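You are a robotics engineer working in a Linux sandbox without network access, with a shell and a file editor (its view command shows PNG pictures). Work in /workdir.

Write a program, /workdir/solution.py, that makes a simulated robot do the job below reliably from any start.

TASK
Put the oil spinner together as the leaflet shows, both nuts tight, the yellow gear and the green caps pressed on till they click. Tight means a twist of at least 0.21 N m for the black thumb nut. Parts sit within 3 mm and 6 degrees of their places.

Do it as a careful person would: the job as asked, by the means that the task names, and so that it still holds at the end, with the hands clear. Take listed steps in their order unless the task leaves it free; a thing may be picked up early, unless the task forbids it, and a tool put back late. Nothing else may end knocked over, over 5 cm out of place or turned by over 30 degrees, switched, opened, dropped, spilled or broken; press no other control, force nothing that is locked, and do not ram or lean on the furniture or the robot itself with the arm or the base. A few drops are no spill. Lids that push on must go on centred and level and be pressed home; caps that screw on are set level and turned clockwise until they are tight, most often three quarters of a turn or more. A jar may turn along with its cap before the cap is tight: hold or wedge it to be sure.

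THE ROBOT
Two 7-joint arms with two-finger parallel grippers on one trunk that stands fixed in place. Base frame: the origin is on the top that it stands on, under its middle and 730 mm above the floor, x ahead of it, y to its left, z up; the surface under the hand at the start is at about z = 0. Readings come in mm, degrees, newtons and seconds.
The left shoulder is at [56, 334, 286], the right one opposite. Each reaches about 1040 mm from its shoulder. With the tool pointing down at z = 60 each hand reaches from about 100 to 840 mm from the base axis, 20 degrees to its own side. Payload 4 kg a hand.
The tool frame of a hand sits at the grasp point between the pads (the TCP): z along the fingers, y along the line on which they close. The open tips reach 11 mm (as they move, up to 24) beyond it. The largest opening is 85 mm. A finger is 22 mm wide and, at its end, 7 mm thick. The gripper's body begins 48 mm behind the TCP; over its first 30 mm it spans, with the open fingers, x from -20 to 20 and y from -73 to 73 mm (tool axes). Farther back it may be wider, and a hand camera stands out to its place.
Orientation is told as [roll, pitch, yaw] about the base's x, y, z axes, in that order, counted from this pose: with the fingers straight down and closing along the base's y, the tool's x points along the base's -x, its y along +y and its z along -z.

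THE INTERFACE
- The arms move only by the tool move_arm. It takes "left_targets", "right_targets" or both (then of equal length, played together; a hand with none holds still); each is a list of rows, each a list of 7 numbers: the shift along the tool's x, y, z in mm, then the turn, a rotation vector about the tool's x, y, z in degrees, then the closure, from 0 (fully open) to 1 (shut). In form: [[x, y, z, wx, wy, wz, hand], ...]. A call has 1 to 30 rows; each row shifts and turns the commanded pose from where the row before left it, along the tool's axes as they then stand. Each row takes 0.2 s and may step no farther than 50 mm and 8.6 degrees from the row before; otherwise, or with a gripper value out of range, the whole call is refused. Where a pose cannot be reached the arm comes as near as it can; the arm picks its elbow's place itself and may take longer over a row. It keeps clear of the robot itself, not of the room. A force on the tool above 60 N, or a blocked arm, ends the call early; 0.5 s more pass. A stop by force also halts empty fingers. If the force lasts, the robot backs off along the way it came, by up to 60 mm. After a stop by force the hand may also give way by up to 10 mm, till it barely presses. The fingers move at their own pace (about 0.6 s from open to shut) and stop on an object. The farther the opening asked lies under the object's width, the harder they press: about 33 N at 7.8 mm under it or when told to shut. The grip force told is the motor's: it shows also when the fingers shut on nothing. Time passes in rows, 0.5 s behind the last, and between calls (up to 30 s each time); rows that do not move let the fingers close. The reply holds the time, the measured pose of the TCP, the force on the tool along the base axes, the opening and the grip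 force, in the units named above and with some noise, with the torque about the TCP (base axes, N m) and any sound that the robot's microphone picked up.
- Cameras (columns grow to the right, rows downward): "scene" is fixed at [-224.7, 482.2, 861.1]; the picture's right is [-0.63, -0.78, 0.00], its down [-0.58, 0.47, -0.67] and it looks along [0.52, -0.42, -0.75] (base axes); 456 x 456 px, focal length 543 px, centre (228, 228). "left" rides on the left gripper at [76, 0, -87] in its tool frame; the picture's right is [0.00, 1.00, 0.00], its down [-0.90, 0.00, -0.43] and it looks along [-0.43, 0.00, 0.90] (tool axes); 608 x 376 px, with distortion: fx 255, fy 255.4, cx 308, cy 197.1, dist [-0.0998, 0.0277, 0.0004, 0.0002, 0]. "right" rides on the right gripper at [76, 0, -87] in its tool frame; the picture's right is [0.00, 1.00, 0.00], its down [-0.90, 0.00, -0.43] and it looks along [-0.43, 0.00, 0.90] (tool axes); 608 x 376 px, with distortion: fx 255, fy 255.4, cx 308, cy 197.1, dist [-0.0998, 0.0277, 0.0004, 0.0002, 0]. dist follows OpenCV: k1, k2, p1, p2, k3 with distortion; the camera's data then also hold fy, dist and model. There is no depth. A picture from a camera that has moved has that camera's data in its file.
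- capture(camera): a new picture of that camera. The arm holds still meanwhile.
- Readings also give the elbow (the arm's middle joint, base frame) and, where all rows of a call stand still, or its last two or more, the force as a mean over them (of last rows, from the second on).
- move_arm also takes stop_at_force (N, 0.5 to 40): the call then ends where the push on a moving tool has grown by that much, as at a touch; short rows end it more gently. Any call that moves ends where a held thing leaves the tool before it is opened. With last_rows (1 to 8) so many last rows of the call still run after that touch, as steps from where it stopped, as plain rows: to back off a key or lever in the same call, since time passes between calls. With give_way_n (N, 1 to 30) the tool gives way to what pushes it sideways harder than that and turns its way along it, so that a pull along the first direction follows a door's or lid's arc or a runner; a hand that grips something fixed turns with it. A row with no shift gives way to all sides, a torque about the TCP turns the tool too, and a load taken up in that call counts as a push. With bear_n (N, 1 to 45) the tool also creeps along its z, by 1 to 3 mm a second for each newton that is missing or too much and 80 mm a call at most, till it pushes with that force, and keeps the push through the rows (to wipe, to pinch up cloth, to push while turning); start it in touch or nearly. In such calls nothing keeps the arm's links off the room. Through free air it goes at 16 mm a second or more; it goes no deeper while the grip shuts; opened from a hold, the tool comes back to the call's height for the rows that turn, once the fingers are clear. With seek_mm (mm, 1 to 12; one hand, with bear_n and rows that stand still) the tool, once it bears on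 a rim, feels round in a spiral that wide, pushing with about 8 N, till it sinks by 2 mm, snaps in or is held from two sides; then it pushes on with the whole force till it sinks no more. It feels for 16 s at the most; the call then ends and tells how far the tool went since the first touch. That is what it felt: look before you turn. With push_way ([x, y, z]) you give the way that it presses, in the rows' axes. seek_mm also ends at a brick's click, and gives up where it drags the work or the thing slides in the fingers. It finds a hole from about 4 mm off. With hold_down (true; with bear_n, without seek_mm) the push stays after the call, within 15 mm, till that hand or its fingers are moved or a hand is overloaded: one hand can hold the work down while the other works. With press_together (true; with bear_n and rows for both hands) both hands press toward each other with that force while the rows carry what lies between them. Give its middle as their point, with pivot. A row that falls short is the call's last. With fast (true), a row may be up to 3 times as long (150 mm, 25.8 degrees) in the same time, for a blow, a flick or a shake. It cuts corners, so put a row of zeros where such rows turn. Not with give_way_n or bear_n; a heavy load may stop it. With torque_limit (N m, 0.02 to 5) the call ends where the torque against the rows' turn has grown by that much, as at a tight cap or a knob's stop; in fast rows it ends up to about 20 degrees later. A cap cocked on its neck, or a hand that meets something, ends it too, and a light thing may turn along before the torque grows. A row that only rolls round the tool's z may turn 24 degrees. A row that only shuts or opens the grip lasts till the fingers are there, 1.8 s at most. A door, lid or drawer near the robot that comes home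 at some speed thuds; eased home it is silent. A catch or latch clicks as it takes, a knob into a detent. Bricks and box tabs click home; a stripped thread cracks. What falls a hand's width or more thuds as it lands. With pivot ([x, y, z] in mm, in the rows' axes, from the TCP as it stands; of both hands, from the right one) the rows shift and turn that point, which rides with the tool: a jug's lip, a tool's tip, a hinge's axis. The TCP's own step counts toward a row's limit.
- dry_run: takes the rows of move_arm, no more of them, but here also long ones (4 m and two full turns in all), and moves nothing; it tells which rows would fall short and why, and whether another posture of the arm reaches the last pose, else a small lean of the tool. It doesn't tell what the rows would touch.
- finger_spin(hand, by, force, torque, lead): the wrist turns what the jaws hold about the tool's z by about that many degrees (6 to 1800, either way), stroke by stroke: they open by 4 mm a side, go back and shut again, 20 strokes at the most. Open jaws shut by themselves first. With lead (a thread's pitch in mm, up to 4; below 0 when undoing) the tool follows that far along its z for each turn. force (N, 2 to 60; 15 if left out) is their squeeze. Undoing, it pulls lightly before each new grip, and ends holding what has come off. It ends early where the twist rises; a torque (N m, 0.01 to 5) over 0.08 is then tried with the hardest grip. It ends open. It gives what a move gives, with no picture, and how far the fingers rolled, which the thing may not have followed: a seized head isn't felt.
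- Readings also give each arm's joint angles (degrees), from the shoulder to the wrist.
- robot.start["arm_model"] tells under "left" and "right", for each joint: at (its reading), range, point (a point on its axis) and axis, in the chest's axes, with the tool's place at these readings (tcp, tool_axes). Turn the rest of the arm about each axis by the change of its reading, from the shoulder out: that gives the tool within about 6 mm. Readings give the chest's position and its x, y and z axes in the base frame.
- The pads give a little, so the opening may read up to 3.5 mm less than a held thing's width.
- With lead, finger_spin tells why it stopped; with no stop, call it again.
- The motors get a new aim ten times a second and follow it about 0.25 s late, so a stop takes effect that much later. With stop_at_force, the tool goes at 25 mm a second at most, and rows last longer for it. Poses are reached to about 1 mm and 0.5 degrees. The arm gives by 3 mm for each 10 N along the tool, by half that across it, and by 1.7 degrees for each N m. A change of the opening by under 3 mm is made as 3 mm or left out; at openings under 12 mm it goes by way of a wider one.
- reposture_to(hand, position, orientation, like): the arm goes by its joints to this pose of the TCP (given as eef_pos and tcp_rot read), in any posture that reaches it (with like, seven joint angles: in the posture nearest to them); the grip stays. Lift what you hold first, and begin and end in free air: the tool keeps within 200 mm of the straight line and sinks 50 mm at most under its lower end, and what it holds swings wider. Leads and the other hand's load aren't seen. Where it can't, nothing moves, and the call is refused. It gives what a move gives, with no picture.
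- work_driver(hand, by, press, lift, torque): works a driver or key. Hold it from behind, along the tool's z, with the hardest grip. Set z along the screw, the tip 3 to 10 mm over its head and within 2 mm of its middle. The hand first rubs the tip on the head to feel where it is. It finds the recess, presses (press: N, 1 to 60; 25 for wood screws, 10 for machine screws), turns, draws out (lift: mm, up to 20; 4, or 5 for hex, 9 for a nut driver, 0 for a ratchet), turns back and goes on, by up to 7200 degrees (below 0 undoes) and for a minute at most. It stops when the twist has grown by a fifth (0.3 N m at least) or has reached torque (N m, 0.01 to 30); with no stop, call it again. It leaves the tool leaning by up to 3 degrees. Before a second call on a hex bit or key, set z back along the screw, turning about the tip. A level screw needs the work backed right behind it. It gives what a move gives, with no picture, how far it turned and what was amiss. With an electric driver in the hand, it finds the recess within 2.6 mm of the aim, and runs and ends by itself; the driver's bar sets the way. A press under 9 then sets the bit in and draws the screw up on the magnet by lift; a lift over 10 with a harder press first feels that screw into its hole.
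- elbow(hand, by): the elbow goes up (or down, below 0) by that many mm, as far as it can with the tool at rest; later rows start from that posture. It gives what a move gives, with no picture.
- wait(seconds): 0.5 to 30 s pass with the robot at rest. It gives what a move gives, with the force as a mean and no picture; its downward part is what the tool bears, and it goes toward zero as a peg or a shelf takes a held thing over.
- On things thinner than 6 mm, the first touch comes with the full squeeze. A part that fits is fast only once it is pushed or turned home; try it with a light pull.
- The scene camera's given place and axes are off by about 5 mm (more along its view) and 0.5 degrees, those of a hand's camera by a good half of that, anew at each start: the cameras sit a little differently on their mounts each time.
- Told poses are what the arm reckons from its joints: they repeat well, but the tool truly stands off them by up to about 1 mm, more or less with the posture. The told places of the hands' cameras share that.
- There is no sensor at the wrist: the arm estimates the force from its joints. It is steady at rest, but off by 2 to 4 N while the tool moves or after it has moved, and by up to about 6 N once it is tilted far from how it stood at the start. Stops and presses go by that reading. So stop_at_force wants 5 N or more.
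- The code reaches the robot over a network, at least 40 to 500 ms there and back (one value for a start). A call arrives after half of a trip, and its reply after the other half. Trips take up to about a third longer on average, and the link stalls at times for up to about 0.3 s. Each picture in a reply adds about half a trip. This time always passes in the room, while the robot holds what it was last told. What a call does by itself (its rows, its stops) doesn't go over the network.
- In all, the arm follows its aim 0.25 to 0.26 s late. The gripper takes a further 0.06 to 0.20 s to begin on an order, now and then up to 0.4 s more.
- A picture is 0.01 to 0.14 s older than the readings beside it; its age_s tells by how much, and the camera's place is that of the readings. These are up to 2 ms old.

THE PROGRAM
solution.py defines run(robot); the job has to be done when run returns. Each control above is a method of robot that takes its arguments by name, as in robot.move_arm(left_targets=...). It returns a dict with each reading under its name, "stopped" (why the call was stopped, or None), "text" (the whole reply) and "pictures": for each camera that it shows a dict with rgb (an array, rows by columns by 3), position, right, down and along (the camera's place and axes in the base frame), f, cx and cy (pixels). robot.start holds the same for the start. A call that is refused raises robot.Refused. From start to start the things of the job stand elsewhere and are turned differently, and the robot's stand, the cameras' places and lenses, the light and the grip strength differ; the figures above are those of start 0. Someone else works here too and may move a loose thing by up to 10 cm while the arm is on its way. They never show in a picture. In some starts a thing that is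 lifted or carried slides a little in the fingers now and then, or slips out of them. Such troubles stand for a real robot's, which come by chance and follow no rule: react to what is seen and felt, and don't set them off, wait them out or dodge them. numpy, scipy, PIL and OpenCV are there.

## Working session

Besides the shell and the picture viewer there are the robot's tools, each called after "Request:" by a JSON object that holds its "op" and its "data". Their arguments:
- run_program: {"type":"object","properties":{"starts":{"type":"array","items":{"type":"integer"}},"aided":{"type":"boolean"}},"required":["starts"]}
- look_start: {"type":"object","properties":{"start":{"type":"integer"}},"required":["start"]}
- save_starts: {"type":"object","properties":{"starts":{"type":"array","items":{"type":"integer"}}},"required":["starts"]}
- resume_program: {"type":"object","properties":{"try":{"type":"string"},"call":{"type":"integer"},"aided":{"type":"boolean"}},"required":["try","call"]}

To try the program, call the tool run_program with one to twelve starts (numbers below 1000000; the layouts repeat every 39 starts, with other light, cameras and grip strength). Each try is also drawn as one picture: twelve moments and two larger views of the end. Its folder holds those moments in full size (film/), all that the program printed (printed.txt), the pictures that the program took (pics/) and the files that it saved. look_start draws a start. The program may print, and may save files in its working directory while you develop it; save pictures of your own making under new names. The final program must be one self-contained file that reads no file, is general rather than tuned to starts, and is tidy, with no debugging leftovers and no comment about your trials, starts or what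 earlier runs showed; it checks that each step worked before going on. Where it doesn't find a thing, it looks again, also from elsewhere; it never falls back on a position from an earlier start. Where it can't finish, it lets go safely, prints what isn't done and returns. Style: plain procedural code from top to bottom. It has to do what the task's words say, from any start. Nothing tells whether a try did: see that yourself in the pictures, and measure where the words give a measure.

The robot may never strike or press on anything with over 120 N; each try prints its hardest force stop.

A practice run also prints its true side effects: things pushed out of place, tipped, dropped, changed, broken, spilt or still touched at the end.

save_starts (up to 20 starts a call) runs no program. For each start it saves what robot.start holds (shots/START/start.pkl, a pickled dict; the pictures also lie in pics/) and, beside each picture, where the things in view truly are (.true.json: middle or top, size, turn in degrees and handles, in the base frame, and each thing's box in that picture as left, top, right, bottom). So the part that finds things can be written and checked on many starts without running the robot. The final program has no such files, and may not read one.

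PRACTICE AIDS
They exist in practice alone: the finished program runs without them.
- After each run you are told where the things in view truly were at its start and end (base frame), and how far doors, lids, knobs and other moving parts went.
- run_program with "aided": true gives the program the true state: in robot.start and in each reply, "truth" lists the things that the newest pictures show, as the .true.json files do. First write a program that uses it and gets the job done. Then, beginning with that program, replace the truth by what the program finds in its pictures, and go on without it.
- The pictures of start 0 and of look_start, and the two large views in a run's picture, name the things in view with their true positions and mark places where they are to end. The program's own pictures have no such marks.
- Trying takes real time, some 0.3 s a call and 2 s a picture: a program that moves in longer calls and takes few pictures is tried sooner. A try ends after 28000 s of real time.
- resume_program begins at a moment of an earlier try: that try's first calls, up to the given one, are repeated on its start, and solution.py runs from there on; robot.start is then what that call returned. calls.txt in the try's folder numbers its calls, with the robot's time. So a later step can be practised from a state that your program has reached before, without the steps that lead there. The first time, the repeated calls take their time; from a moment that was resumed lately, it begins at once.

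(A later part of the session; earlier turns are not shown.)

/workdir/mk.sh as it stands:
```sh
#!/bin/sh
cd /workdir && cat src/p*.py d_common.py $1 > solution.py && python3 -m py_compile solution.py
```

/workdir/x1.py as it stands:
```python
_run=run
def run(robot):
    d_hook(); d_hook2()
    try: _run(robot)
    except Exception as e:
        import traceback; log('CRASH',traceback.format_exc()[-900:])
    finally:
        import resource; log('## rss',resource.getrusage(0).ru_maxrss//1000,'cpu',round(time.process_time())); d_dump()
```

```bash
cd /workdir; cat src/p2*.py src/p3*.py
```

```text
# ---------------------------------------------------------------- pictures, and fitting a part's edges to them

FIXED, FREE = 1e-3, 30.0
ON_LEVEL = np.array([FREE, FREE, FIXED, FIXED, FIXED, FREE])    # how far x, y, z and the three turns may change
MOUNT_SPREAD = np.array([2.5, 2.5, 3.0, 0.4, 0.4, 0.4])


def make_view(camera, picture):
    """A picture with its camera's data; a hand's camera is placed by the hand's reading."""
    view = dict(camera=camera, image=cv2.GaussianBlur(picture["rgb"].astype(np.float32), (0, 0), 0.6),
                told=make_pose(picture["position"], Rotation.from_matrix(
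                    np.array([picture["right"], picture["down"], picture["along"]]).T).as_matrix()),
                focal=np.array([picture["f"], picture.get("fy", picture["f"])]),
                centre=np.array([picture["cx"], picture["cy"]]), dist=picture.get("dist", np.zeros(5)))
    if camera in HANDS:
        view.update(tool=tool(camera), opening=opening(camera))
    return view


def look(camera):
    return make_view(camera, command("capture", camera=camera)["pictures"][camera])


def nudge(change):
    return make_pose(change[:3], Rotation.from_rotvec(change[3:], degrees=True).as_matrix())


def eye_pose(view):
    return view["told"] @ nudge(state[view["camera"]]["mount"]) if view["camera"] in HANDS else view["told"]


def project(view, points):
    """Pixels of points in the base frame; those behind or far beside the camera land outside the picture."""
    eye = eye_pose(view)
    local = (points - eye[:3, 3]) @ eye[:3, :3]
    x, y = np.moveaxis(np.clip(local[..., :2] / np.maximum(local[..., 2:], 1.0), -2.2, 2.2), -1, 0)
    k1, k2, p1, p2, k3 = view["dist"]
    r2 = x * x + y * y
    scale = 1 + r2 * (k1 + r2 * (k2 + r2 * k3))
    bent = np.stack([x * scale + 2 * p1 * x * y + p2 * (r2 + 2 * x * x),
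                     y * scale + p1 * (r2 + 2 * y * y) + 2 * p2 * x * y], -1)
    return bent * view["focal"] + view["centre"]


def in_picture(view, pixels, border=2.0):
    size = np.array(view["image"].shape[1::-1])
    return ((pixels >= border) & (pixels <= size - 1 - border)).all(-1)


def sample(image, pixels):
    flat = pixels.reshape(-1, pixels.shape[-2], 2).astype(np.float32)
    values = cv2.remap(image, flat[..., 0], flat[..., 1], cv2.INTER_LINEAR, borderMode=cv2.BORDER_REPLICATE)
    return values.reshape(pixels.shape[:-1] + image.shape[2:])


def crosses_box(points, eye, low, high):
    """Whether the lines of sight from the points to the eye pass through a box."""
    ray = eye - points
    ray = np.where(abs(ray) < 1e-9, 1e-9, ray)
    a, b = (low - points) / ray, (high - points) / ray
    return np.maximum(np.minimum(a, b).max(-1), 0) < np.minimum(np.maximum(a, b).min(-1), 1)


def hidden_by(solids, pose, points, eye, grow):
    """Which points some solids, grown by so much, hide from the eye."""
    inverse = np.linalg.inv(pose)
    points, eye = carry(inverse, points), carry(inverse, eye)
    hidden = np.zeros(len(points), bool)
    for solid in solids:
        extra = grow - (0.45 * solid["bevel"] if grow < 0 else 0)
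        z0, z1 = solid["z0"] - extra, solid["z1"] + extra
        if "half" in solid:
            x, y = np.array(solid["half"]) + extra
            hidden |= crosses_box(points, eye, np.array([-x, -y, z0]), np.array([x, y, z1]))
        elif solid["z1"] > solid["z0"]:
            start, ray = points - [solid["x"], 0, 0], eye - points
            rise = np.where(abs(ray[:, 2]) < 1e-9, 1e-9, ray[:, 2])
            a, b = np.sort(np.clip([(z0 - start[:, 2]) / rise, (z1 - start[:, 2]) / rise], 0, 1), axis=0)
            nearest = np.clip(-(start * ray)[:, :2].sum(1) / ((ray[:, :2] ** 2).sum(1) + 1e-9), a, b)
            radii = [np.linalg.norm((start + t[:, None] * ray)[:, :2], axis=1) for t in (nearest, a, b)]
            hidden |= (b > a) & (radii[0] < solid["r"] + extra) & (np.maximum(*radii[1:]) > solid["bore"] - extra)
    return hidden


def hidden_by_hand(view, points):
    if "tool" not in view:
        return np.zeros(len(points), bool)
    inverse = np.linalg.inv(view["tool"])
    boxes = hand_blocks(view["opening"])
    boxes = boxes[boxes[:, 1, 0] < 30]
    return crosses_box(carry(inverse, points)[:, None], carry(inverse, eye_pose(view)[:3, 3]),
                       boxes[:, 0] - 1.5, boxes[:, 1] + 1.5).any(1)


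def robot_feet():
    return [0 * UP] + [state[hand]["shoulder"] * [1, 1, 0] for hand in HANDS]


def hidden_by_robot(view, points):
    hidden = hidden_by_hand(view, points)
    for foot, height in zip(robot_feet(), (150, 330, 330)):
        hidden |= hidden_by([cylinder(50, 0, height)], make_pose(foot), points, eye_pose(view)[:3, 3], 0)
    return hidden


def edge_points(kind, eye, every):
    """Points on a part's clearest edges, or on every one, as seen from the eye in its own frame; their directions."""
    edges = []    # points, the normals of the two faces that meet there, the bevel between them
    for solid in SHAPES[kind]:
        z0, z1, bevel = solid["z0"], solid["z1"], solid["bevel"]
        if "half" in solid:
            for axis, sign in ((0, 1), (0, -1), (1, 1), (1, -1)):
                out, along = sign * np.eye(3)[axis], np.eye(3)[1 - axis]
                span = solid["half"][1 - axis] - bevel - 2
                line = out * solid["half"][axis] + np.linspace(-span, span, int(8 + span / 4))[:, None] * along
                edges += [(line + z1 * UP, out, UP, bevel), (line + z0 * UP, out, -UP, 0.0)][:1 + (every or bevel > 0)]
            continue
        centre = np.array([solid["x"], 0, 0])
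        around = np.linspace(0, 2 * np.pi, int(16 + 1.2 * solid["r"]), endpoint=False)
        out = np.stack([np.cos(around), np.sin(around), 0 * around], 1)
        rims = dict(top=(solid["r"], z1, out, UP, bevel), foot=(solid["r"], z0, out, -UP, 0.0),
                    hole=(solid["r"], z1, -out, UP, 0.0), mouth=(solid["r"], z0, -out, -UP, 0.0),
                    bore=(solid["bore"], z1, -out, UP, 0.0))
        for name in sorted({*solid["edges"], *(["top", "foot", "side"] if every and z1 > z0 + 3 else [])}):
            if name in rims:
                radius, z, *faces = rims[name]
                edges.append((centre + radius * out + z * UP, *faces))
            elif np.hypot(*(eye - centre)[:2]) > 1.5 * solid["r"]:
                bearing = np.arctan2(*(eye - centre)[1::-1])
                spread = np.arccos(solid["r"] / np.hypot(*(eye - centre)[:2]))
                levels = np.linspace(z0 + 2, z1 - bevel - 2, int(3 + (z1 - z0) / 8))[:, None] * UP
                for angle in (bearing - spread, bearing + spread):
                    normal = np.array([np.cos(angle), np.sin(angle), 0])
                    edges.append((centre + solid["r"] * normal + levels, normal, np.cross(UP, normal), -1.0))
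    points, first, second = (np.vstack([np.broadcast_to(edge[i], edge[0].shape) for edge in edges]) for i in range(3))
    bevel = np.concatenate([np.full(len(edge[0]), edge[3]) for edge in edges])
    sight, tangents = unit(eye - points), np.cross(first, second)
    facing = np.stack([(first * sight).sum(1), (second * sight).sum(1)]) > 0
    across = unit(np.cross(tangents, sight))
    across *= np.sign((across * (first + second)).sum(1, keepdims=True))
    points = points + np.maximum(bevel, 0)[:, None] * (across - first - second)
    seen = (bevel < 0) | (facing[0] != facing[1]) | (facing.all(0) & (bevel < 0.5))
    return points[seen], tangents[seen]


def scan_edges(view, thing, reach):
    """The picture's contrast across each visible edge point of a part, within reach pixels of it."""
    pose, eye = thing["pose"], eye_pose(view)[:3, 3]
    every = "trial" in thing or lean_of(pose) > 8
    points, tangents = edge_points(thing["kind"], carry(np.linalg.inv(pose), eye), every)
    points, tangents = carry(pose, points), tangents @ pose[:3, :3].T
    pixels = project(view, points)
    seen = in_picture(view, pixels, 5) & ~hidden_by(SHAPES[thing["kind"]], pose, points, eye, -0.3)
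    seen &= ~hidden_by_hand(view, points)
    for near in things:
        if near is not thing and not near["lost"] and seen.any():
            seen &= ~hidden_by(SHAPES[near["kind"]], near["pose"], points + 0.5 * UP, eye, 0.3)
    points, tangents, pixels = points[seen], tangents[seen], pixels[seen]
    if len(points) < 4:
        return None
    slopes = np.stack([project(view, points + 0.1 * axis) - pixels for axis in np.eye(3)], -1) / 0.1
    along = unit((slopes @ tangents[..., None])[..., 0])
    across = along[:, ::-1] * [1, -1]
    offsets = np.arange(-reach - 0.5, reach + 0.6, 0.5)
    lines = pixels[:, None] + offsets[:, None] * across[:, None]
    colours = np.mean([sample(view["image"], lines + side * along[:, None]) for side in (-1.5, 0, 1.5)], 0)
    contrast = np.linalg.norm(colours[:, 2:] - colours[:, :-2], axis=-1)
    relative = contrast / (np.linalg.norm(colours[:, 1:-1], axis=-1) + 40)
    pull = (across[:, None] @ slopes)[:, 0]
    per_degree = np.radians(1.0)
    lens = eye_pose(view)[:3, :3]
    return dict(offsets=offsets[1:-1], contrast=contrast, strength=relative / (relative + 0.05), pixels=pixels,
                by_part=np.hstack([pull, per_degree * np.cross(points - pose[:3, 3], pull)]),
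                by_mount=-np.hstack([pull @ lens, per_degree * np.cross(points - eye, pull) @ lens]))


def move_thing(thing, change):
    pose = thing["pose"]
    thing["pose"] = make_pose(pose[:3, 3] + change[:3], nudge(change)[:3, :3] @ pose[:3, :3])


def search_fit(views, thing, within, axes=np.eye(3)[:2]):
    """Shifts a part along two axes, and turns it if it is long, to where its edges meet most contrast."""
    scans = [scan for scan in (scan_edges(view, thing, int(2.4 * within) + 2) for view in views) if scan]
    if not scans:
        return
    steps = np.linspace(-within, within, 2 * int(min(within * 1.5, 16)) + 1)
    turns = np.linspace(-within, within, 11) / 4 if thing["kind"] in ("base", "bridge") else [0.0]
    a, b, spin = (grid.reshape(-1, 1) for grid in np.meshgrid(steps, steps, turns))
    changes = np.hstack([a * axes[0] + b * axes[1], 0 * spin, 0 * spin, spin]).astype(np.float32)
    score = 0
    for scan in scans:
        some = slice(None, None, 1 + len(scan["pixels"]) // 120)
        strength = scan["strength"][some]
        index = np.round((changes @ scan["by_part"][some].T.astype(np.float32) - scan["offsets"][0]) * 2).astype(int)
        score = score + strength[np.arange(len(strength)), np.clip(index, 0, strength.shape[1] - 1)].sum(1)
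    move_thing(thing, changes[np.argmax(score * (1 - 0.05 * np.hypot(a, b)[:, 0] / within))].astype(float))


def nearest_edges(scan, width):
    """For each edge point: how many pixels away the likeliest edge lies, and how clear it is."""
    contrast, offsets = scan["contrast"], scan["offsets"]
    peaks = (contrast[:, 1:-1] >= contrast[:, :-2]) & (contrast[:, 1:-1] > contrast[:, 2:])
    merit = peaks * scan["strength"][:, 1:-1] * np.exp(-0.5 * (offsets[1:-1] / width) ** 2)
    index, rows = merit.argmax(1) + 1, np.arange(len(contrast))
    left, middle, right = (contrast[rows, index + k] for k in (-1, 0, 1))
    fine = np.clip(0.5 * (right - left) / np.maximum(2 * middle - left - right, 1e-6), -1, 1)
    return offsets[index] + 0.5 * fine, scan["strength"][rows, index] * peaks.any(1)


def refine_fit(views, group, spread=ON_LEVEL, axes=np.eye(3), hand=None, widths=(2.5, 1.5, 1.0, 1.0)):
    """Least squares of the parts' poses, and of the hand's camera mount if a hand is named.

    The spread tells how far a part may shift along and turn about the axes. Each part gets its support:
    about 0.6 where clear edges lie all along its outline, 0.2 on bare table; its evidence also grows with their length.
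    """
    total = np.zeros(6 * len(group) + 6)
    both = np.kron(np.eye(2), axes)
    prior = block_diag(*[both / np.square(spread) @ both.T] * len(group),
                       np.diag((MOUNT_SPREAD if hand else np.full(6, FIXED)) ** -2.0))
    for width in widths:
        rows, misses, weights = [np.zeros((0, len(total)))], [np.zeros(0)], [np.zeros(0)]
        for number, thing in enumerate(group):
            supports = [np.zeros(0)]
            for view in views:
                scan = scan_edges(view, thing, int(2 * width) + 1)
                if scan:
                    miss, clear = nearest_edges(scan, width)
                    row = np.zeros((len(miss), len(total)))
                    row[:, 6 * number:6 * number + 6], row[:, -6:] = scan["by_part"], scan["by_mount"]
                    rows.append(row), misses.append(miss), weights.append(clear ** 2)
                    supports.append(clear * np.exp(-0.5 * (miss / 1.2) ** 2))
            supports = np.concatenate(supports)
            thing.update(support=supports.sum() / max(len(supports), 12), evidence=(supports - 0.43).sum())
        rows, misses, weights = np.vstack(rows), np.concatenate(misses), np.concatenate(weights)
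        total[-6:] = state[hand]["mount"] if hand else 0
        change = np.zeros(len(total))
        for _ in range(4):
            robust = weights / (1 + ((misses - rows @ change) / (0.5 * width)) ** 2)
            change = np.linalg.solve(rows.T * robust @ rows + prior, rows.T @ (robust * misses) - prior @ total)
        total += change
        for number, thing in enumerate(group):
            move_thing(thing, change[6 * number:6 * number + 6])
        if hand:
            state[hand]["mount"] = total[-6:].copy()


def fit_near(views, thing, within, spread=ON_LEVEL, widths=(2.5, 1.5, 1.0, 1.0)):
    """Searches and refines a part's pose; the loose bridge, which looks much alike all along, from several places."""
    start, fits = thing["pose"], []
    for along in range(-40, 41, 10) if thing["kind"] == "bridge" and not thing.get("step") else [0]:
        thing["pose"] = start @ level_pose(along, 0)
        search_fit(views, thing, within)
        refine_fit(views, [thing], spread, widths=widths)
        fits.append({key: thing[key] for key in ("pose", "support", "evidence")})
    thing.update(max(fits, key=lambda fit: fit["evidence"]))


# ---------------------------------------------------------------- finding parts in pictures

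# Colours as logarithms relative to the table's: lightness, red over green, green over blue; then their spreads.
COLOURS = dict(
    table=((-0.03, 0.0, 0.0), (0.33, 0.06, 0.085)), blue=((0.3, -0.62, -0.38), (0.6, 0.22, 0.14)),
    red=((0.1, 0.48, -0.04), (0.4, 0.18, 0.15)), orange=((0.35, 0.24, 0.44), (0.4, 0.17, 0.32)),
    yellow=((0.3, -0.09, 0.6), (0.5, 0.15, 0.42)), green=((0.15, -0.66, 0.3), (0.5, 0.26, 0.24)),
    black=((-0.45, -0.21, -0.17), (0.55, 0.08, 0.11)), white=((0.8, -0.22, -0.16), (0.42, 0.09, 0.11)),
    steel=((0.4, -0.22, -0.19), (0.9, 0.09, 0.13)))

# How a part looks from above: its colour, the height of that face, its half length and half width or its radii.
FACES = dict(base=("blue", 14, 138, 54), bridge=("blue", 12, 137, 16), lid=("white", 9, 72, 18),
< truncated lines 273-357 >
...::-1])


def colour_map(views, colour, z):
    total, weights = 0, 0.002
    for view in views:
        match, weight = from_above(view, colour, z)
        total, weights = total + match * weight, weights + weight
    return total / weights


def templates(kind, yaw, cell):
    """Averaging kernels for a part's face and for a band around it."""
    _, _, outer, second = FACES[kind]
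    span = np.arange(-int((outer + 22) / cell), int((outer + 22) / cell) + 1) * cell
    x, y = np.tensordot(turn("z", -yaw)[:2, :2], np.meshgrid(span, span, indexing="ij"), 1)
    out = np.maximum(abs(x) - outer, abs(y) - second) if kind in LONG else np.hypot(x, y) - outer
    face = (out < 0) & (kind in LONG or np.hypot(x, y) >= second)
    return [mask.astype(np.float32) / mask.sum() for mask in (face, (out > 3) & (out < 13))]


def candidates(views, kind, floor, allowed):
    """The few poses on a floor where the pictures' colours suit a part best, each with its match from 0 to 1."""
    colour, height = FACES[kind][:2]
    step = 2 if kind in LONG else 1
    own, table = (colour_map(views, name, floor + height)[::step, ::step] for name in (colour, "table"))
    around, power = 1 - own, 3
    if floor == 0:
        around, power = around * (0.25 + 0.75 * table), 1
        own = np.maximum(own, 0.3 * (1 - table)) * cv2.dilate(allowed.astype(np.uint8), disc(4))[::step, ::step]
    yaws = range(0, 180, 4) if kind in LONG else [0]
    scores = np.array([cv2.filter2D(own, -1, face) * cv2.filter2D(around, -1, band) ** power
                       for face, band in (templates(kind, yaw, CELL * step) for yaw in yaws)])
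    best, found = scores.max(0) * allowed[::step, ::step], []
    while len(found) < 3 and best.max() > 0.12:
        i, j = np.unravel_index(best.argmax(), best.shape)
        x, y = MAP_LOW + CELL * step * np.array([i, j])
        found.append((float(best[i, j]), level_pose(x, y, floor, yaws[scores[:, i, j].argmax()])))
        cv2.circle(best, (int(j), int(i)), int((FACES[kind][2] + 10) / CELL / step), 0, -1)
    return found


def colour_at(views, colour, pose, points, match=likeness):
    """How well points of a part match a colour, on average over the pictures that show them."""
    points, values = carry(pose, points), [0.0]
    for view in views:
        pixels = project(view, points)
        seen = in_picture(view, pixels) & ~hidden_by_hand(view, points)
        values += list(sample(match(view, colour), pixels[None])[0, seen])
    return sum(values) / max(len(values) - 1, 1)


def has_its_colour(views, thing):
    """Whether a part's colour shows where its body should be, or the lid's black hub; steel has none of its own."""
    kind = thing["kind"]
    if kind in ("base", "tub", "basket"):
        return True
    body, colour, least = (SHAPES[kind][1], "black", 0.5) if kind == "lid" else (SHAPES[kind][0], FACES[kind][0], 0.2)
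    radius, height = body.get("r") or body["half"][1], body["z1"] if kind == "lid" else (body["z0"] + body["z1"]) / 2
    points = [turn("z", angle) @ [0.7 * radius, 0, height] for angle in range(0, 360, 20)]
    return colour_at(views, colour, thing["pose"], points, likeness_in_any_light) > least


def turned_to_handle(view, pose):
    """The crank wheel's pose, turned so that its black handle lies where the picture shows it."""
    poses = [pose @ level_pose(0, 0, 0, yaw) for yaw in range(0, 360, 6)]
    match = np.array([colour_at([view], "black", turned, [(HANDLE_X, 0, z) for z in (15, 22, 30, 38)]) for turned in poses])
    return poses[sum(np.roll(match, shift) for shift in range(-2, 3)).argmax()]


def right_way_round(views, kind, pose):
    """A long part's pose or its reverse: whichever has the spindle, or the outer axle, where the plain blue is broken."""
    x, z = (SPINDLE_X, 40) if kind == "base" else (CRANK_X, 16)
    poses = [pose, pose @ level_pose(0, 0, 0, 180)]
    points = np.array([carry(either, box_points((x - 8, -7, z), (x + 8, 7, z), 1.5)) for either in poses])
    spread = np.zeros(2)
    for view in views:
        pixels = project(view, points)
        if in_picture(view, pixels).all() and not hidden_by_hand(view, np.vstack(points)).any():
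            spread += np.log(sample(view["image"], pixels) + 8).std(1).sum(1)
    return poses[spread.argmax()]


def steepest(views, pose, count=3):
    """The pictures that show a place most nearly from above."""
    point = pose[:3, 3][None] + 10 * UP
    views = [view for view in views if in_picture(view, project(view, point), 12)[0] and not hidden_by_hand(view, point)[0]]
    return sorted(views, key=lambda view: apart(eye_pose(view), pose))[:count]


def shows_hole(view, pose):
    """From 0 to 1, how dark a small part's middle is: that tells the bush from the gear of the same colour."""
    spots = carry(pose, [(0, 0, 11), (7, 0, 11), (-7, 0, 11), (0, 7, 11), (0, -7, 11)])
    middle, *ring = np.log(sample(view["image"], project(view, spots)[None])[0, :, 0] + 8)
    return float(np.clip((np.mean(ring) - middle) / 0.3, 0, 1))


def confirm(views, kind, pose):
    """Fits a part's edges near a pose, in each picture by itself; gives the mean support and pose."""
    fits = []
    for view in steepest(views, pose):
        thing = dict(kind=kind, pose=pose)
        search_fit([view], thing, 8)
        refine_fit([view], [thing])
        if kind == "crank":
            thing["pose"] = turned_to_handle(view, thing["pose"])
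            refine_fit([view], [thing])
        if kind in ("bush", "yellow"):
            thing["support"] *= 1 - 0.5 * abs(shows_hole(view, thing["pose"]) - (kind == "bush"))
        fits.append(thing)
    fits = sorted(fits, key=lambda fit: -fit["support"])[:2]
    if not fits:
        return 0.0, pose
    pose = make_pose(np.mean([fit["pose"][:3, 3] for fit in fits], 0), fits[0]["pose"][:3, :3])
    if kind in LONG:
        pose = right_way_round(steepest(views, pose, 4), kind, pose)
    return np.mean([fit["support"] for fit in fits]), pose


def under_robot(radius=62):
    mask = np.zeros(MAP_SIZE, np.uint8)
    for foot in robot_feet():
        cv2.circle(mask, [int(index) for index in cells(foot)[::-1]], int(radius / CELL), 1, -1)
    return mask > 0


def floors():
    """The table and the parts' wide flat tops: each height, with the cells where another part's middle may lie."""
    heights = np.where((state["clutter"] < WALL) & ~under_robot(), 0, -1).astype(np.float32)
    for thing in things:
        if not (the("base") if thing["step"] else thing)["lost"]:
            draw_part(heights, thing["kind"], thing["pose"])
    found, heights = [], np.round(heights)
    for floor in np.unique(heights[heights >= 0]):
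        flat = cv2.erode((heights == floor).astype(np.uint8), disc(4))
        _, labels, stats, _ = cv2.connectedComponentsWithStats(flat)
        wide = (stats[:, cv2.CC_STAT_AREA] * CELL ** 2 > 1200)[labels] & (flat > 0)
        if wide.any():
            found.append((float(floor), wide))
    return found


def matches(views, kind, places):
    """The likely poses of a part on some floors, the best first, each with a score from 0 to 1."""
    found = [(match, pose, allowed) for floor, allowed in places for match, pose in candidates(views, kind, floor, allowed)]
    scored = []
    for match, pose, allowed in sorted(found, key=lambda entry: -entry[0])[:5]:
        support, fitted = confirm(views, kind, pose)
        edges = np.clip((support - 0.25) / 0.35, 0, 1) * allowed[cells(fitted[:3, 3])]
        scored.append((match * max(edges, 0.3), fitted if edges > 0.3 else make_pose(pose[:3, 3], fitted[:3, :3])))
    return sorted(scored, key=lambda entry: -entry[0])


def edge_planes(view, points):
    """For points in space: how clear an edge a picture shows there, and the normal of its plane through the eye."""
    logs, eye = np.log(view["image"] + 25), eye_pose(view)
    dx, dy = (cv2.Sobel(logs, -1, *order) / 8 for order in ((1, 0), (0, 1)))
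    xx, xy, yy = (cv2.GaussianBlur((a * b).sum(-1), (0, 0), 1.5) for a, b in ((dx, dx), (dx, dy), (dy, dy)))
    angle, clear = 0.5 * np.arctan2(2 * xy, xx - yy), np.hypot(2 * xy, xx - yy) / (xx + yy + 0.001)
    pixels = project(view, points)
    seen = in_picture(view, pixels)
    column, row = np.round(pixels * seen[:, None]).astype(int).T
    along = np.stack([-np.sin(angle), np.cos(angle), 0 * angle], -1)[row, column] @ eye[:3, :3].T
    normals = unit(np.cross(along, points - eye[:3, 3]))
    return np.where(seen, clear[row, column], 0.3).astype(np.float32), normals.astype(np.float32)


def rim_poses(views, kind, place):
    """The poses at which a large round part's rim meets most edges, at any height and lean in the space round a place."""
    radius, top, cell, size = SHAPES[kind][0]["r"], SHAPES[kind][0]["z1"], 4.0, np.array([70, 70, 54])
    low, border = np.append(place[:2] - cell * size[:2] / 2, 10.0), int(radius / cell) + 1
    points = low + cell * (np.indices(size + 2 * border).reshape(3, -1).T - border)
    planes = [edge_planes(view, points) for view in views]
    tangents = np.array([turn("z", yaw) @ turn("y", slope)[:, 0] for slope in range(0, 70, 15)
                         for yaw in range(0, 360 if slope else 180, 15 if slope < 40 else 30)], np.float32)
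    fields = [(80 * sum(clear * np.maximum(0, 1 - (normals @ tangent / 0.3) ** 2) for clear, normals in planes))
              .astype(np.uint8).reshape(size + 2 * border) for tangent in tangents]
    leans = [turn("z", yaw) @ turn("y", lean) for lean in range(0, 70, 10)
             for yaw in np.linspace(0, 360, 1 + int(0.55 * lean), endpoint=False)]
    best, which = np.zeros(size, np.uint16), np.zeros(size, int)
    for number, axes in enumerate(leans):
        score = np.zeros(size, np.uint16)
        for angle in range(0, 360, 12):
            out, along, _ = (axes @ turn("z", angle)).T
            corner = np.round(radius * out / cell).astype(int) + border
            score += fields[abs(tangents @ along).argmax()][tuple(map(slice, corner, corner + size))]
        score *= low[2] + cell * np.arange(size[2]) > top * axes[2, 2] - radius * axes[2, 0] - 10
        which[score > best], best = number, np.maximum(best, score)
    poses = []
    while len(poses) < 12:
        index = np.array(np.unravel_index(best.argmax(), size))
        axes = leans[which[tuple(index)]]
        poses.append(make_pose(low + cell * index - top * axes[:, 2], axes))
        best[tuple(map(slice, np.maximum(index - 3, 0), index + 4))] = 0
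    return [pose for pose in poses if has_its_colour(views, dict(kind=kind, pose=pose))]


def how_it_lies(views, kind, pose):
    """Fits a part to views round a place: upright, fallen over, or propped on something."""
    def best_fit(starts, spread):
        trials = [dict(kind=kind, pose=start, trial=True) for start in starts]
        for trial in trials:
            fit_near(views, trial, 8, np.array([FREE, FREE, *spread, FREE]), (3, 2, 1.5, 1, 1))
        return max(trials, key=lambda trial: trial["evidence"])

    def rests(leans):
        yaws = yaw_of(pose) + np.arange(0, 360, 180 if kind in LONG else 30)
        return [rest_pose(kind, pose[:3, 3], yaw, lean) for lean in leans for yaw in yaws[:1 if lean == 180 else None]]

    upright = [pose, pose @ level_pose(0, 0, 0, 180)] if kind == "bridge" else [pose]
    best = best_fit(upright + rests(RESTS.get(kind, ())), (1, FIXED, FIXED))
    if best["support"] < (0.75 if kind in LARGE else 0.55) and kind != "base":
        leans = dict(bridge=(4, -4, 8, -8, 14, -14), crank=()).get(kind, (15, 35))
        propped = rim_poses(views, kind, pose[:3, 3]) if kind in RIMMED else rests(leans)
        loose = best_fit([best["pose"], pose] + propped, (6, 8, 8))
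        alike = kind not in RIMMED or (lean_of(loose["pose"]) < 6 and abs(loose["pose"] - best["pose"])[:3, 3].max() < 8)
        best = loose if loose["support"] > best["support"] + (0.08 if alike else 0.02) else best
    found = best["pose"]
    if lean_of(found) < (2.5 if kind in LARGE else 8):
        height = pose[2, 3] if abs(found[2, 3] - pose[2, 3]) < (5 if kind in RIMMED else 3) else found[2, 3]
        best["pose"] = level_pose(*found[:2, 3], height, yaw_of(found))
    elif kind not in TURNED:
        downhill = np.degrees(np.arctan2(found[1, 2], found[0, 2]))
        best["pose"] = make_pose(found[:3, 3], turn("z", downhill) @ turn("y", lean_of(found)))
    return best


def table_outline(bare):
    """The cells within the outline of the larger patches of bare table, and of the hands' ready places."""
    _, labels, stats, _ = cv2.connectedComponentsWithStats(bare.astype(np.uint8))
    areas = stats[:, cv2.CC_STAT_AREA] * (np.arange(len(stats)) > 0)
    room = (areas > 0.25 * areas.max())[labels]
    for _ in range(4):    # the table's edges are straight: what sticks out over them is wall or floor
        room[:int(np.percentile(room.argmax(0)[room.any(0)], 20))] = False
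        room = np.rot90(room)
    room = np.ascontiguousarray(room, np.uint8)
    for hand in HANDS:
        cv2.circle(room, [int(index) for index in cells(ready_pose(hand, 0)[:3, 3])[::-1]], int(140 / CELL), 1, -1)
    return cv2.erode(cv2.fillConvexPoly(room, cv2.convexHull(cv2.findNonZero(room)), 1), disc(8)) > 0


def map_clutter(views):
    """Marks the bare table. What else stands on it counts as higher the wider it is; all beyond it as a wall.

    Something big may also be tall right up to its edge, so the hands keep off it where they can.
    """
    points = map_points(0, 5)
    votes, seen, ever_bare = np.zeros(MAP_SIZE, np.float32), np.zeros(MAP_SIZE, np.float32), np.zeros(MAP_SIZE, bool)
    for view in views:
        if "bare" not in view:
            match, view["weight"] = from_above(view, "table", 0)
            bare = cv2.morphologyEx((match > 0.5).astype(np.uint8), cv2.MORPH_CLOSE, disc(2))
            view["bare"] = (cv2.morphologyEx(bare, cv2.MORPH_OPEN, disc(8)) > 0) & (view["weight"] > 0.015)
        behind = np.zeros(points.shape[:2], np.uint8)
        for thing in things:
            near = (view["weight"][2::5, 2::5] > 0) & (np.linalg.norm(points - thing["pose"][:3, 3], axis=-1) < 330)
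            behind[near] |= hidden_by(SHAPES[thing["kind"]], thing["pose"], points[near], eye_pose(view)[:3, 3], 12)
        behind = np.kron(behind, np.ones((5, 5), np.uint8)) > 0
        votes += view["weight"] * np.select([view["bare"], behind], [1.0, 0.01], -0.6)
        seen += view["weight"]
        ever_bare |= view["bare"]
    other_things = ((votes <= 0) | (seen < 0.015)) & ~under_robot()
    other_things = cv2.morphologyEx(other_things.astype(np.uint8), cv2.MORPH_OPEN, disc(6))
    inside = cv2.distanceTransform(other_things, cv2.DIST_L2, 5) * CELL
    room = table_outline(ever_bare & (votes > 0))
    state["clutter"] = np.select([~room, inside > 0], [WALL, np.minimum(60 + 1.8 * inside, TALLEST)]).astype(np.float32)
    state["table"] = room & (inside == 0) & ~under_robot()
    state["big things"] = cv2.dilate(np.float32(TALLEST - 5) * (inside > 40), disc(50))
```

```bash
cd /workdir; ./mk.sh x1.py; cat src/p4*.py src/p6*.py
```

```text
# ---------------------------------------------------------------- choosing the hand, the hold and the place

GRIPS = {    # the width between the pads; the heights over the part's underside of the finger tips and of the held band's top
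    "pad": (56, 1.5, 10), "tub": (3, 52, 74), "bush": (22, 1.5, 10), "basket": (8, 70, 100), "lid": (32, 12, 26),
    "bridge": (32, 1.5, 12), "nut": (30, 4, 16), "yellow": (22, 3, 11.5), "white": (34, 1.5, 12),
    "crank": (62, 1.5, 12), "cap": (16, 4, 14)}
PEGS = dict(bridge=[(WHITE_X, 8), (CRANK_X, 8)], crank=[(HANDLE_X, 13.6)])    # where along the part, and how thick
TUB_WALL, HOVER = 69.3, 50.0
ALL_TURNS = tuple(range(0, 360, 15))
SIGHT = np.linspace([10, 0, -5], [76, 0, -137], 20)    # the line from a held part to the camera when that hovers over it


def make_hold(price, tips, axes, width, play=7.0):
    """A hold, from the finger tips' place and the tool's axes in the part's frame; the open fingers leave some play."""
    in_hand = np.linalg.inv(make_pose(tips - finger_reach(width) * axes[:, 2], axes))
    return dict(price=price, in_hand=in_hand, width=width, open=width + 2 * play, slack=0.0)


def holds(kind, tilts):
    """The plain holds of a standing part."""
    width, tip, _ = GRIPS[kind]
    offsets = dict(tub=[(0, TUB_WALL), (0, -TUB_WALL)], bridge=[(x, 0) for x in (0, -30, 30, -60, 60, -85, 85)])
    yaws = dict(bridge=(0, 180), crank=(0, 180, 30, -30, 150, -150, 55, -55, 125, -125))
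    return [make_hold(abs(tilt) / 2.5 + abs(x) / 6 + abs(np.sin(np.radians(yaw))),
                      np.array([x, y, tip + 11 * abs(np.sin(np.radians(tilt)))]), tool_axes(yaw, tilt), width,
                      10.0 if width < 10 else 7.0)
            for tilt, (x, y), yaw in product(tilts, offsets.get(kind, [(0, 0)]), yaws.get(kind, [0]))]


def seat_holds(kind):
    """The holds with which a part can be put on."""
    return holds(kind, (0,) if kind in ("bridge", "nut") + PRESSED else (0, 8, -8))


def turning_holds(kind, lean, goal):
    """The holds that bring a part from one lean to another; each covers as much of it as the floor allows."""
    if not tipped(kind, lean):
        return [dict(hold, price=hold["price"] / 2, in_hand=hold["in_hand"] @ level_pose(0, 0, 0, spin))
                for hold in holds(kind, (0, 15, -15, 30, -30)) for spin in ([0] if kind in TURNED else [0, 180])]
    width, low, high = GRIPS[kind]
    band, tips = np.linspace(low, high, 12)[:, None] * UP, box_points((-12, 0, low - 12), (12, 0, high + 12), 0.7)
    rests, found = [rest_pose(kind, 0 * UP, 0, angle) for angle in (lean, goal)], []
    for yaw, tilt in product((0, 180), range(-40, 61, 10)):
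        axes, after = turn("y", -lean) @ tool_axes(yaw, tilt), tilt + (lean - goal) * (1 if yaw else -1)
        clear = np.min([carry(rest, tips + x * axes[:, 0])[:, 2] for rest in rests for x in (-11, 11)], 0) > 1.3
        on_pad = (band - tips[:, None]) @ axes
        cover = clear * np.clip(np.minimum(11 - abs(on_pad[..., 0]), -on_pad[..., 2]), 0, 4).mean(1)
        if -42 < after < 62 and cover.max() > 0.3:
            found.append(make_hold(2 / cover.max() + (abs(tilt) + abs(after)) / 20, tips[cover.argmax()], axes, width))
    return found


def end_holds(kind, lean):
    """The holds of a small part that lies on its side, by its two ends."""
    length = part_points(kind)[:, 2].max()
    return [make_hold(3 + abs(tilt) / 5, np.array([GRIPS[kind][0] / 2 - 3 - abs(tilt) / 5, 0, length / 2]),
                      turn("y", -lean) @ tool_axes(yaw, tilt), length + abs(lean - 90) / 5)
            for yaw, tilt in product((90, -90), (0, 20, -20)) if 80 < lean < 115 and length < 30]


def peg_holds(kind):
    """The holds of a standing part by an axle or a handle."""
    return [make_hold(6 + abs(x) / 6 + abs(tilt) / 2.5, np.array([x, 0, 16 + abs(tilt) / 5]), tool_axes(yaw, tilt), width)
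            for (x, width), yaw, tilt in product(PEGS.get(kind, []), ALL_TURNS, (0, 20, -20, 35, -35))]


def cramped(choices):
    """Some holds varied for a tight place: off the part's middle, higher up, with less play and nearer to the robot."""
    return [dict(hold, price=hold["price"] + 5 + abs(x) + z, in_hand=shifted(hold["in_hand"], x, 0, z),
                 open=max(hold["width"] + 7, 13), slack=1.0)
            for hold, x, z in product(choices, (0, -6, 6), (0, 3))]


def askew(thing, choices):
    """Some holds varied for a small part that lies against something: by its rim, or turned so that they must pull it round."""
    middle = make_pose(middle_of(thing["kind"], thing["pose"]))
    turns = {yaw: np.linalg.inv(thing["pose"]) @ middle @ level_pose(0, 0, 0, yaw) @ np.linalg.inv(middle) @ thing["pose"]
             for yaw in (0, 25, -25)}
    return [dict(hold, price=hold["price"] + 5 + abs(x) + abs(yaw) / 4, open=hold["width"] + 7 + abs(yaw) / 4, slack=1.0,
                 in_hand=shifted(hold["in_hand"], x) @ turns[yaw])
            for hold, x, yaw in product(choices, (0, -6, 6, -11, 11), turns) if thing["kind"] not in LARGE]


def rate_tools(hand, tools, width, rise, room, slack=0.0):
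    """The cost of tool poses that are entered from so far above: for crowding and for a strained arm."""
    points, cost = hand_points(round(width)), np.full(len(tools), np.inf)
    good = reachable(hand, tools, points, slack) & reachable(hand, shifted(tools, z=rise), points, slack)
    if good.any():
        joints = postures(hand, tools[good])[0]
        strain = abs(joints[:, 6]) / 200 + np.maximum(0, abs(joints[:, 3] - 85) - 50) / 8
        strain += np.maximum(0, abs(joints[:, 6]) - 162) + np.maximum(0, abs(joints[:, 4]) - 50) / 5
        cost[good] = crowding(tools[good], points, room) + strain + state["whim"] * state["dice"].random(good.sum())
        cost[good] += 3 * (headroom(tools[good], points[::3], state["big things"]) < 0)
    return cost


def view_pose(hand, point, yaw, aside=51.0):
    """The tool pose, nearest to a yaw, that puts the camera so far aside of a point and lets it see what is under it."""
    yaws, heights = yaw + np.array(ALL_TURNS), height_map()
    tools = np.array([make_pose(point + (aside - 76) * tool_axes(a)[:, 0], tool_axes(a)) for a in yaws])
    cost = rate_tools(hand, tools, 85, 0, margins(heights)) + abs(wrap(yaws - yaw)) / 12
    for index in np.argsort(cost)[:min(np.isfinite(cost).sum(), 6)]:
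        if gets_to(hand, tools[index], hand_points(85), heights):
            return tools[index]
    return None


def rate_hold(hand, kind, pose, hold, room, rise=HOVER, unseen=8.0):
    """The way for a hand to hold a part so at a pose, with its cost; a round part is turned to suit the hand."""
    spins = ALL_TURNS if kind not in TURNED and abs(pose[2, 2]) > 0.99 else [0]
    poses = np.array([pose @ level_pose(0, 0, 0, spin) for spin in spins])
    tools = poses @ np.linalg.inv(hold["in_hand"])
    cost = rate_tools(hand, tools, hold["open"], rise, room, hold["slack"]) + unseen * (headroom(tools, SIGHT, room[2][0]) < 0)
    return dict(hold, kind=kind, hand=hand, pose=poses[cost.argmin()], cost=cost.min())


def rate_seat(hand, step, hold, room):
    return rate_hold(hand, step["kind"], seat_pose(step), hold, room, step["top"] - step["seat"] + 10, 0.0)


def ways_to_take(kind, pose, choices, room):
    """The ways to take a part with some holds, the cheapest first."""
    ways = [rate_hold(hand, kind, pose, hold, room) for hand, hold in product(HANDS, choices)]
    for way in ways:
        way["cost"] += way["price"] + 0.7 * state[way["hand"]]["parked"]
    return sorted((way for way in ways if np.isfinite(way["cost"])), key=lambda way: way["cost"])


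def is_open(way, rise, room):
    """Whether a hold is possible, and a route leads from the hand's ready place to the part held so far above."""
    points = np.vstack([hand_points(round(way["open"])), carry(way["in_hand"], part_points(way["kind"]))])
    return np.isfinite(way["cost"]) and gets_to(
        way["hand"], shifted(way["pose"], z=rise) @ np.linalg.inv(way["in_hand"]), points, room[-1][0])


def open_ways(thing, choices, room):
    """The cheapest few ways to take a part that a route leads to."""
    ways = ways_to_take(thing["kind"], thing["pose"], choices, room)[:150]
    return list(islice((way for way in ways if is_open(way, 30, room)), 12))


def ways_to_move(thing, room):
    """The ways to take a standing part just to move it: plain ones, else those for a tight place."""
    plain = holds(thing["kind"], (0, 10, -10, 20, -20, 30, -30, 40, -40)) + peg_holds(thing["kind"])
    return open_ways(thing, plain, room) or open_ways(thing, cramped(plain), room)


def way_to_seat(step, pose, room, seat_room):
    """The cheapest way for one hand to take a part from a pose to its seat; its cost is infinite if there is none."""
    best = dict(cost=np.inf)
    for way in ways_to_take(step["kind"], pose, seat_holds(step["kind"]), room):
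        if way["cost"] < best["cost"]:
            seat = rate_seat(way["hand"], step, way, seat_room)
            stretch = max(0, apart(seat["pose"], make_pose(state[way["hand"]]["shoulder"])) - 620)
            cost = way["cost"] + seat["cost"] / 2 + stretch / 12
            if cost < best["cost"] and is_open(way, 30, room) and is_open(seat, step["top"] - step["seat"] + 8, seat_room):
                best = dict(way, cost=cost)
    return best


def free_spots(thing, lean, heights):
    """Poses on the bare table where a part has room at a lean, the nearest and roomiest first."""
    blocked = np.maximum(heights, np.where(state["table"], 0, 5)).astype(np.float32)
    clearance = cv2.distanceTransform((blocked == 0).astype(np.uint8), cv2.DIST_L2, 5) * CELL
    spots = np.argwhere(clearance[::12, ::12] > 30) * 12 * CELL + MAP_LOW
    yaws = range(0, 360, 30) if thing["kind"] in TURNED or lean % 180 else [0]
    poses = np.array([level_pose(x, y, 0, yaw) for (x, y), yaw in product(spots, yaws)]).reshape(-1, 4, 4)
    rest = rest_pose(thing["kind"], 0 * UP, 0, lean)
    outline = carry(rest, part_points(thing["kind"])[::3]) * [1, 1, 0] + 0.5 * UP
    cost = 3 * crowding(poses, outline, margins(cv2.dilate(blocked, disc(8))))
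    cost += np.linalg.norm(poses[:, :2, 3] - thing["pose"][:2, 3], axis=1) / 150
    cost += (200 if fallen(thing["pose"]) else 60) / clearance[cells(poses[:, :3, 3])]
    cost += 2 * under_robot(200)[cells(poses[:, :3, 3])]
    for place in state["shunned"]:
        cost[np.linalg.norm(poses[:, :2, 3] - place[:2], axis=1) < 100] = np.inf
    return poses[np.argsort(cost)[:np.isfinite(cost).sum()]] @ rest


def way_to_spot(thing, step, ways, lean=0):
    """One of the ways to hold a part, and a free spot where it can be set down so at a lean and be taken well later."""
    kind, heights = thing["kind"], height_map(thing, len(STEPS))
    room, best, tried = margins(heights), (np.inf, None, None), 0
    seat_room = margins(height_map(thing, STEPS.index(step)))
    takers = [hand for hand in HANDS if any(is_open(rate_seat(hand, step, hold, seat_room),
                                                    step["top"] - step["seat"] + 8, seat_room) for hold in seat_holds(kind))]
    turning = turning_holds(kind, lean, max(lean - 90, 0))
    for spot in free_spots(thing, lean, heights):
        reach = {hand: np.linalg.norm(spot[:2, 3] - state[hand]["shoulder"][:2]) for hand in HANDS}
        if not any(280 < reach[hand] < 680 for hand in (takers if takers and not lean else HANDS)):
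            continue
        for way in ways:
            put = rate_hold(way["hand"], kind, spot, way, room)
            if is_open(put, 25, room):
                later = ways_to_take(kind, put["pose"], turning, room) if lean else [way_to_seat(step, spot, room, seat_room)]
                cost = way["cost"] - ways[0]["cost"] + put["cost"] + min([50] + [next_way["cost"] for next_way in later])
                best = (cost + 0.1 * tried, way, put["pose"]) if cost + 0.1 * tried < best[0] else best
                tried += 1
                break
        if best[0] < 5 + 7 * bool(lean) + 0.3 * tried or tried > 30:
            break
    if best[1] is None:
        raise Trouble(f"there is no free spot for the {NAMES[kind]}")
    return best[1:]


# ---------------------------------------------------------------- looking for the parts

SURVEY_HEIGHT, HIGH_VIEW = 305.0, 280.0
SURE = 0.36    # the least score of a part that counts as found


def explore(hand, views):
    """Looks down on all of the table on this hand's side, working outward from what is known of it."""
    places = map_points(0)[..., :2]
    own, far = (np.linalg.norm(places - state[name]["shoulder"][:2], axis=-1) for name in (hand, other(hand)))
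    untried = (own > 190) & (own < 700)
    wake(hand)
    views += views_from(hand, [ready_pose(hand, yaw) for yaw in (270, 90)])
    while True:
        map_clutter(views)
        room = (state["clutter"] < WALL).astype(np.uint8)
        wanted = np.where(room, 0.5, 0.02 * (cv2.blur(room * 255, (81, 81)) > 0)) * (own < np.minimum(far, 860))
        need = np.max([view["weight"] for view in views], 0) < wanted
        gain = cv2.blur(need.astype(np.float32), (121, 121)) * (untried & state["table"])
        gain *= cv2.distanceTransform(room, cv2.DIST_L2, 5) * CELL > 175
        if gain.max() < 0.2:
            return
        gain /= 1 + np.linalg.norm(places - tool(hand)[:2, 3], axis=-1) / 600
        place = places[np.unravel_index(gain.argmax(), MAP_SIZE)]
        untried &= np.linalg.norm(places - place, axis=-1) > 120
        views += views_from(hand, [view_pose(hand, np.append(place, SURVEY_HEIGHT), yaw_of(tool(hand)))])


def survey():
    views = []
    for hand in sorted(HANDS, key=lambda hand: state[hand]["parked"]):
        explore(hand, views)
    return views


def find_again(thing, step):
    """Looks for a lost part on its peg, round the place where it was last, and then all over the table."""
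    if thing["kind"] in RIMMED and step:
        examine(thing)
    if step and step["kind"] == thing["kind"] and apart(thing["pose"], seat_pose(step)) < (70 if thing["lost"] else 4):
        if not fallen(thing["pose"]) and on_peg(inspect(nearest_hands(thing["pose"])[0], step["x"]), thing, step):
            thing["lost"] = False
    last = thing["pose"]
    for everywhere in (False, True):
        if not thing["lost"]:
            return
        views = survey() if everywhere else views_from(*look_round(last, [HIGH_VIEW]))
        for score, pose in matches(views, thing["kind"], floors())[:4] if views else []:
            if thing["kind"] == "base" and any(part["step"] for part in things) and pose[:2, 0] @ last[:2, 0] < 0:
                pose = pose @ level_pose(0, 0, 0, 180)
            if thing["lost"] and score > (0.04 if everywhere else 0.1):
                place_thing(thing, pose)
                examine(thing, score > SURE)
        if thing["lost"]:
            place_thing(thing, last)
        if everywhere:
            map_clutter(views)
    if thing["lost"]:
        raise Trouble(f"the {NAMES[thing['kind']]} cannot be found")


def find_parts():
    """Maps the table and finds every part on it."""
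    views = survey()
    things.clear()
    for kind in FACES:
        for _ in range(COUNT[kind]):
            score, pose = (matches(views, kind, floors()[:1]) + [(0.0, level_pose(300, 0))])[0]
            things.append(dict(kind=kind, pose=pose, step=None, lost=score < SURE, fast=False))
    for thing in things:
        if thing["lost"]:
            find_again(thing, None)
    map_clutter(views)
    state["mapped"] = True


# ---------------------------------------------------------------- the job

def work_on(step):
    """Tries a step till it is done; each new try starts from free air, with lost parts found and other holds."""
    for attempt in range(8):
        state["whim"] = min(attempt, 4)
        try:
            if attempt:
                recover(step)
            if not state["mapped"]:
                find_parts()
            for thing in things:
                if thing["lost"]:
                    find_again(thing, step)
            if step is STEPS[0] and attempt < 4:
                clear_base()
            do_step(step)
            return True
        except Trouble as trouble:
            print(f"{NAMES[step['kind']]}: {trouble}")
    return False


def withdraw(step):
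    """Lets go of what is held and stands both arms clear."""
    for action in (lambda: recover(step), lambda: park("left"), lambda: park("right")):
        try:
            action()
        except Trouble as trouble:
            print(trouble)


def run(robot):
    things.clear()
    state.update({"robot": robot, "reading": robot.start, "held": None, "heard": "", "inspected by": None,
                  "mapped": False, "clutter": np.zeros(MAP_SIZE, np.float32), "table": np.zeros(MAP_SIZE, bool),
                  "big things": np.zeros(MAP_SIZE, np.float32), "shunned": [], "whim": 0, "dice": np.random.default_rng(0)})
    read_arms()
    left = list(STEPS)
    while left and work_on(left[0]):
        left.pop(0)
    withdraw((left or STEPS)[0])
    print("Not put on: " + ", ".join(NAMES[step["kind"]] for step in left) if left else "The oil spinner is together.")
```

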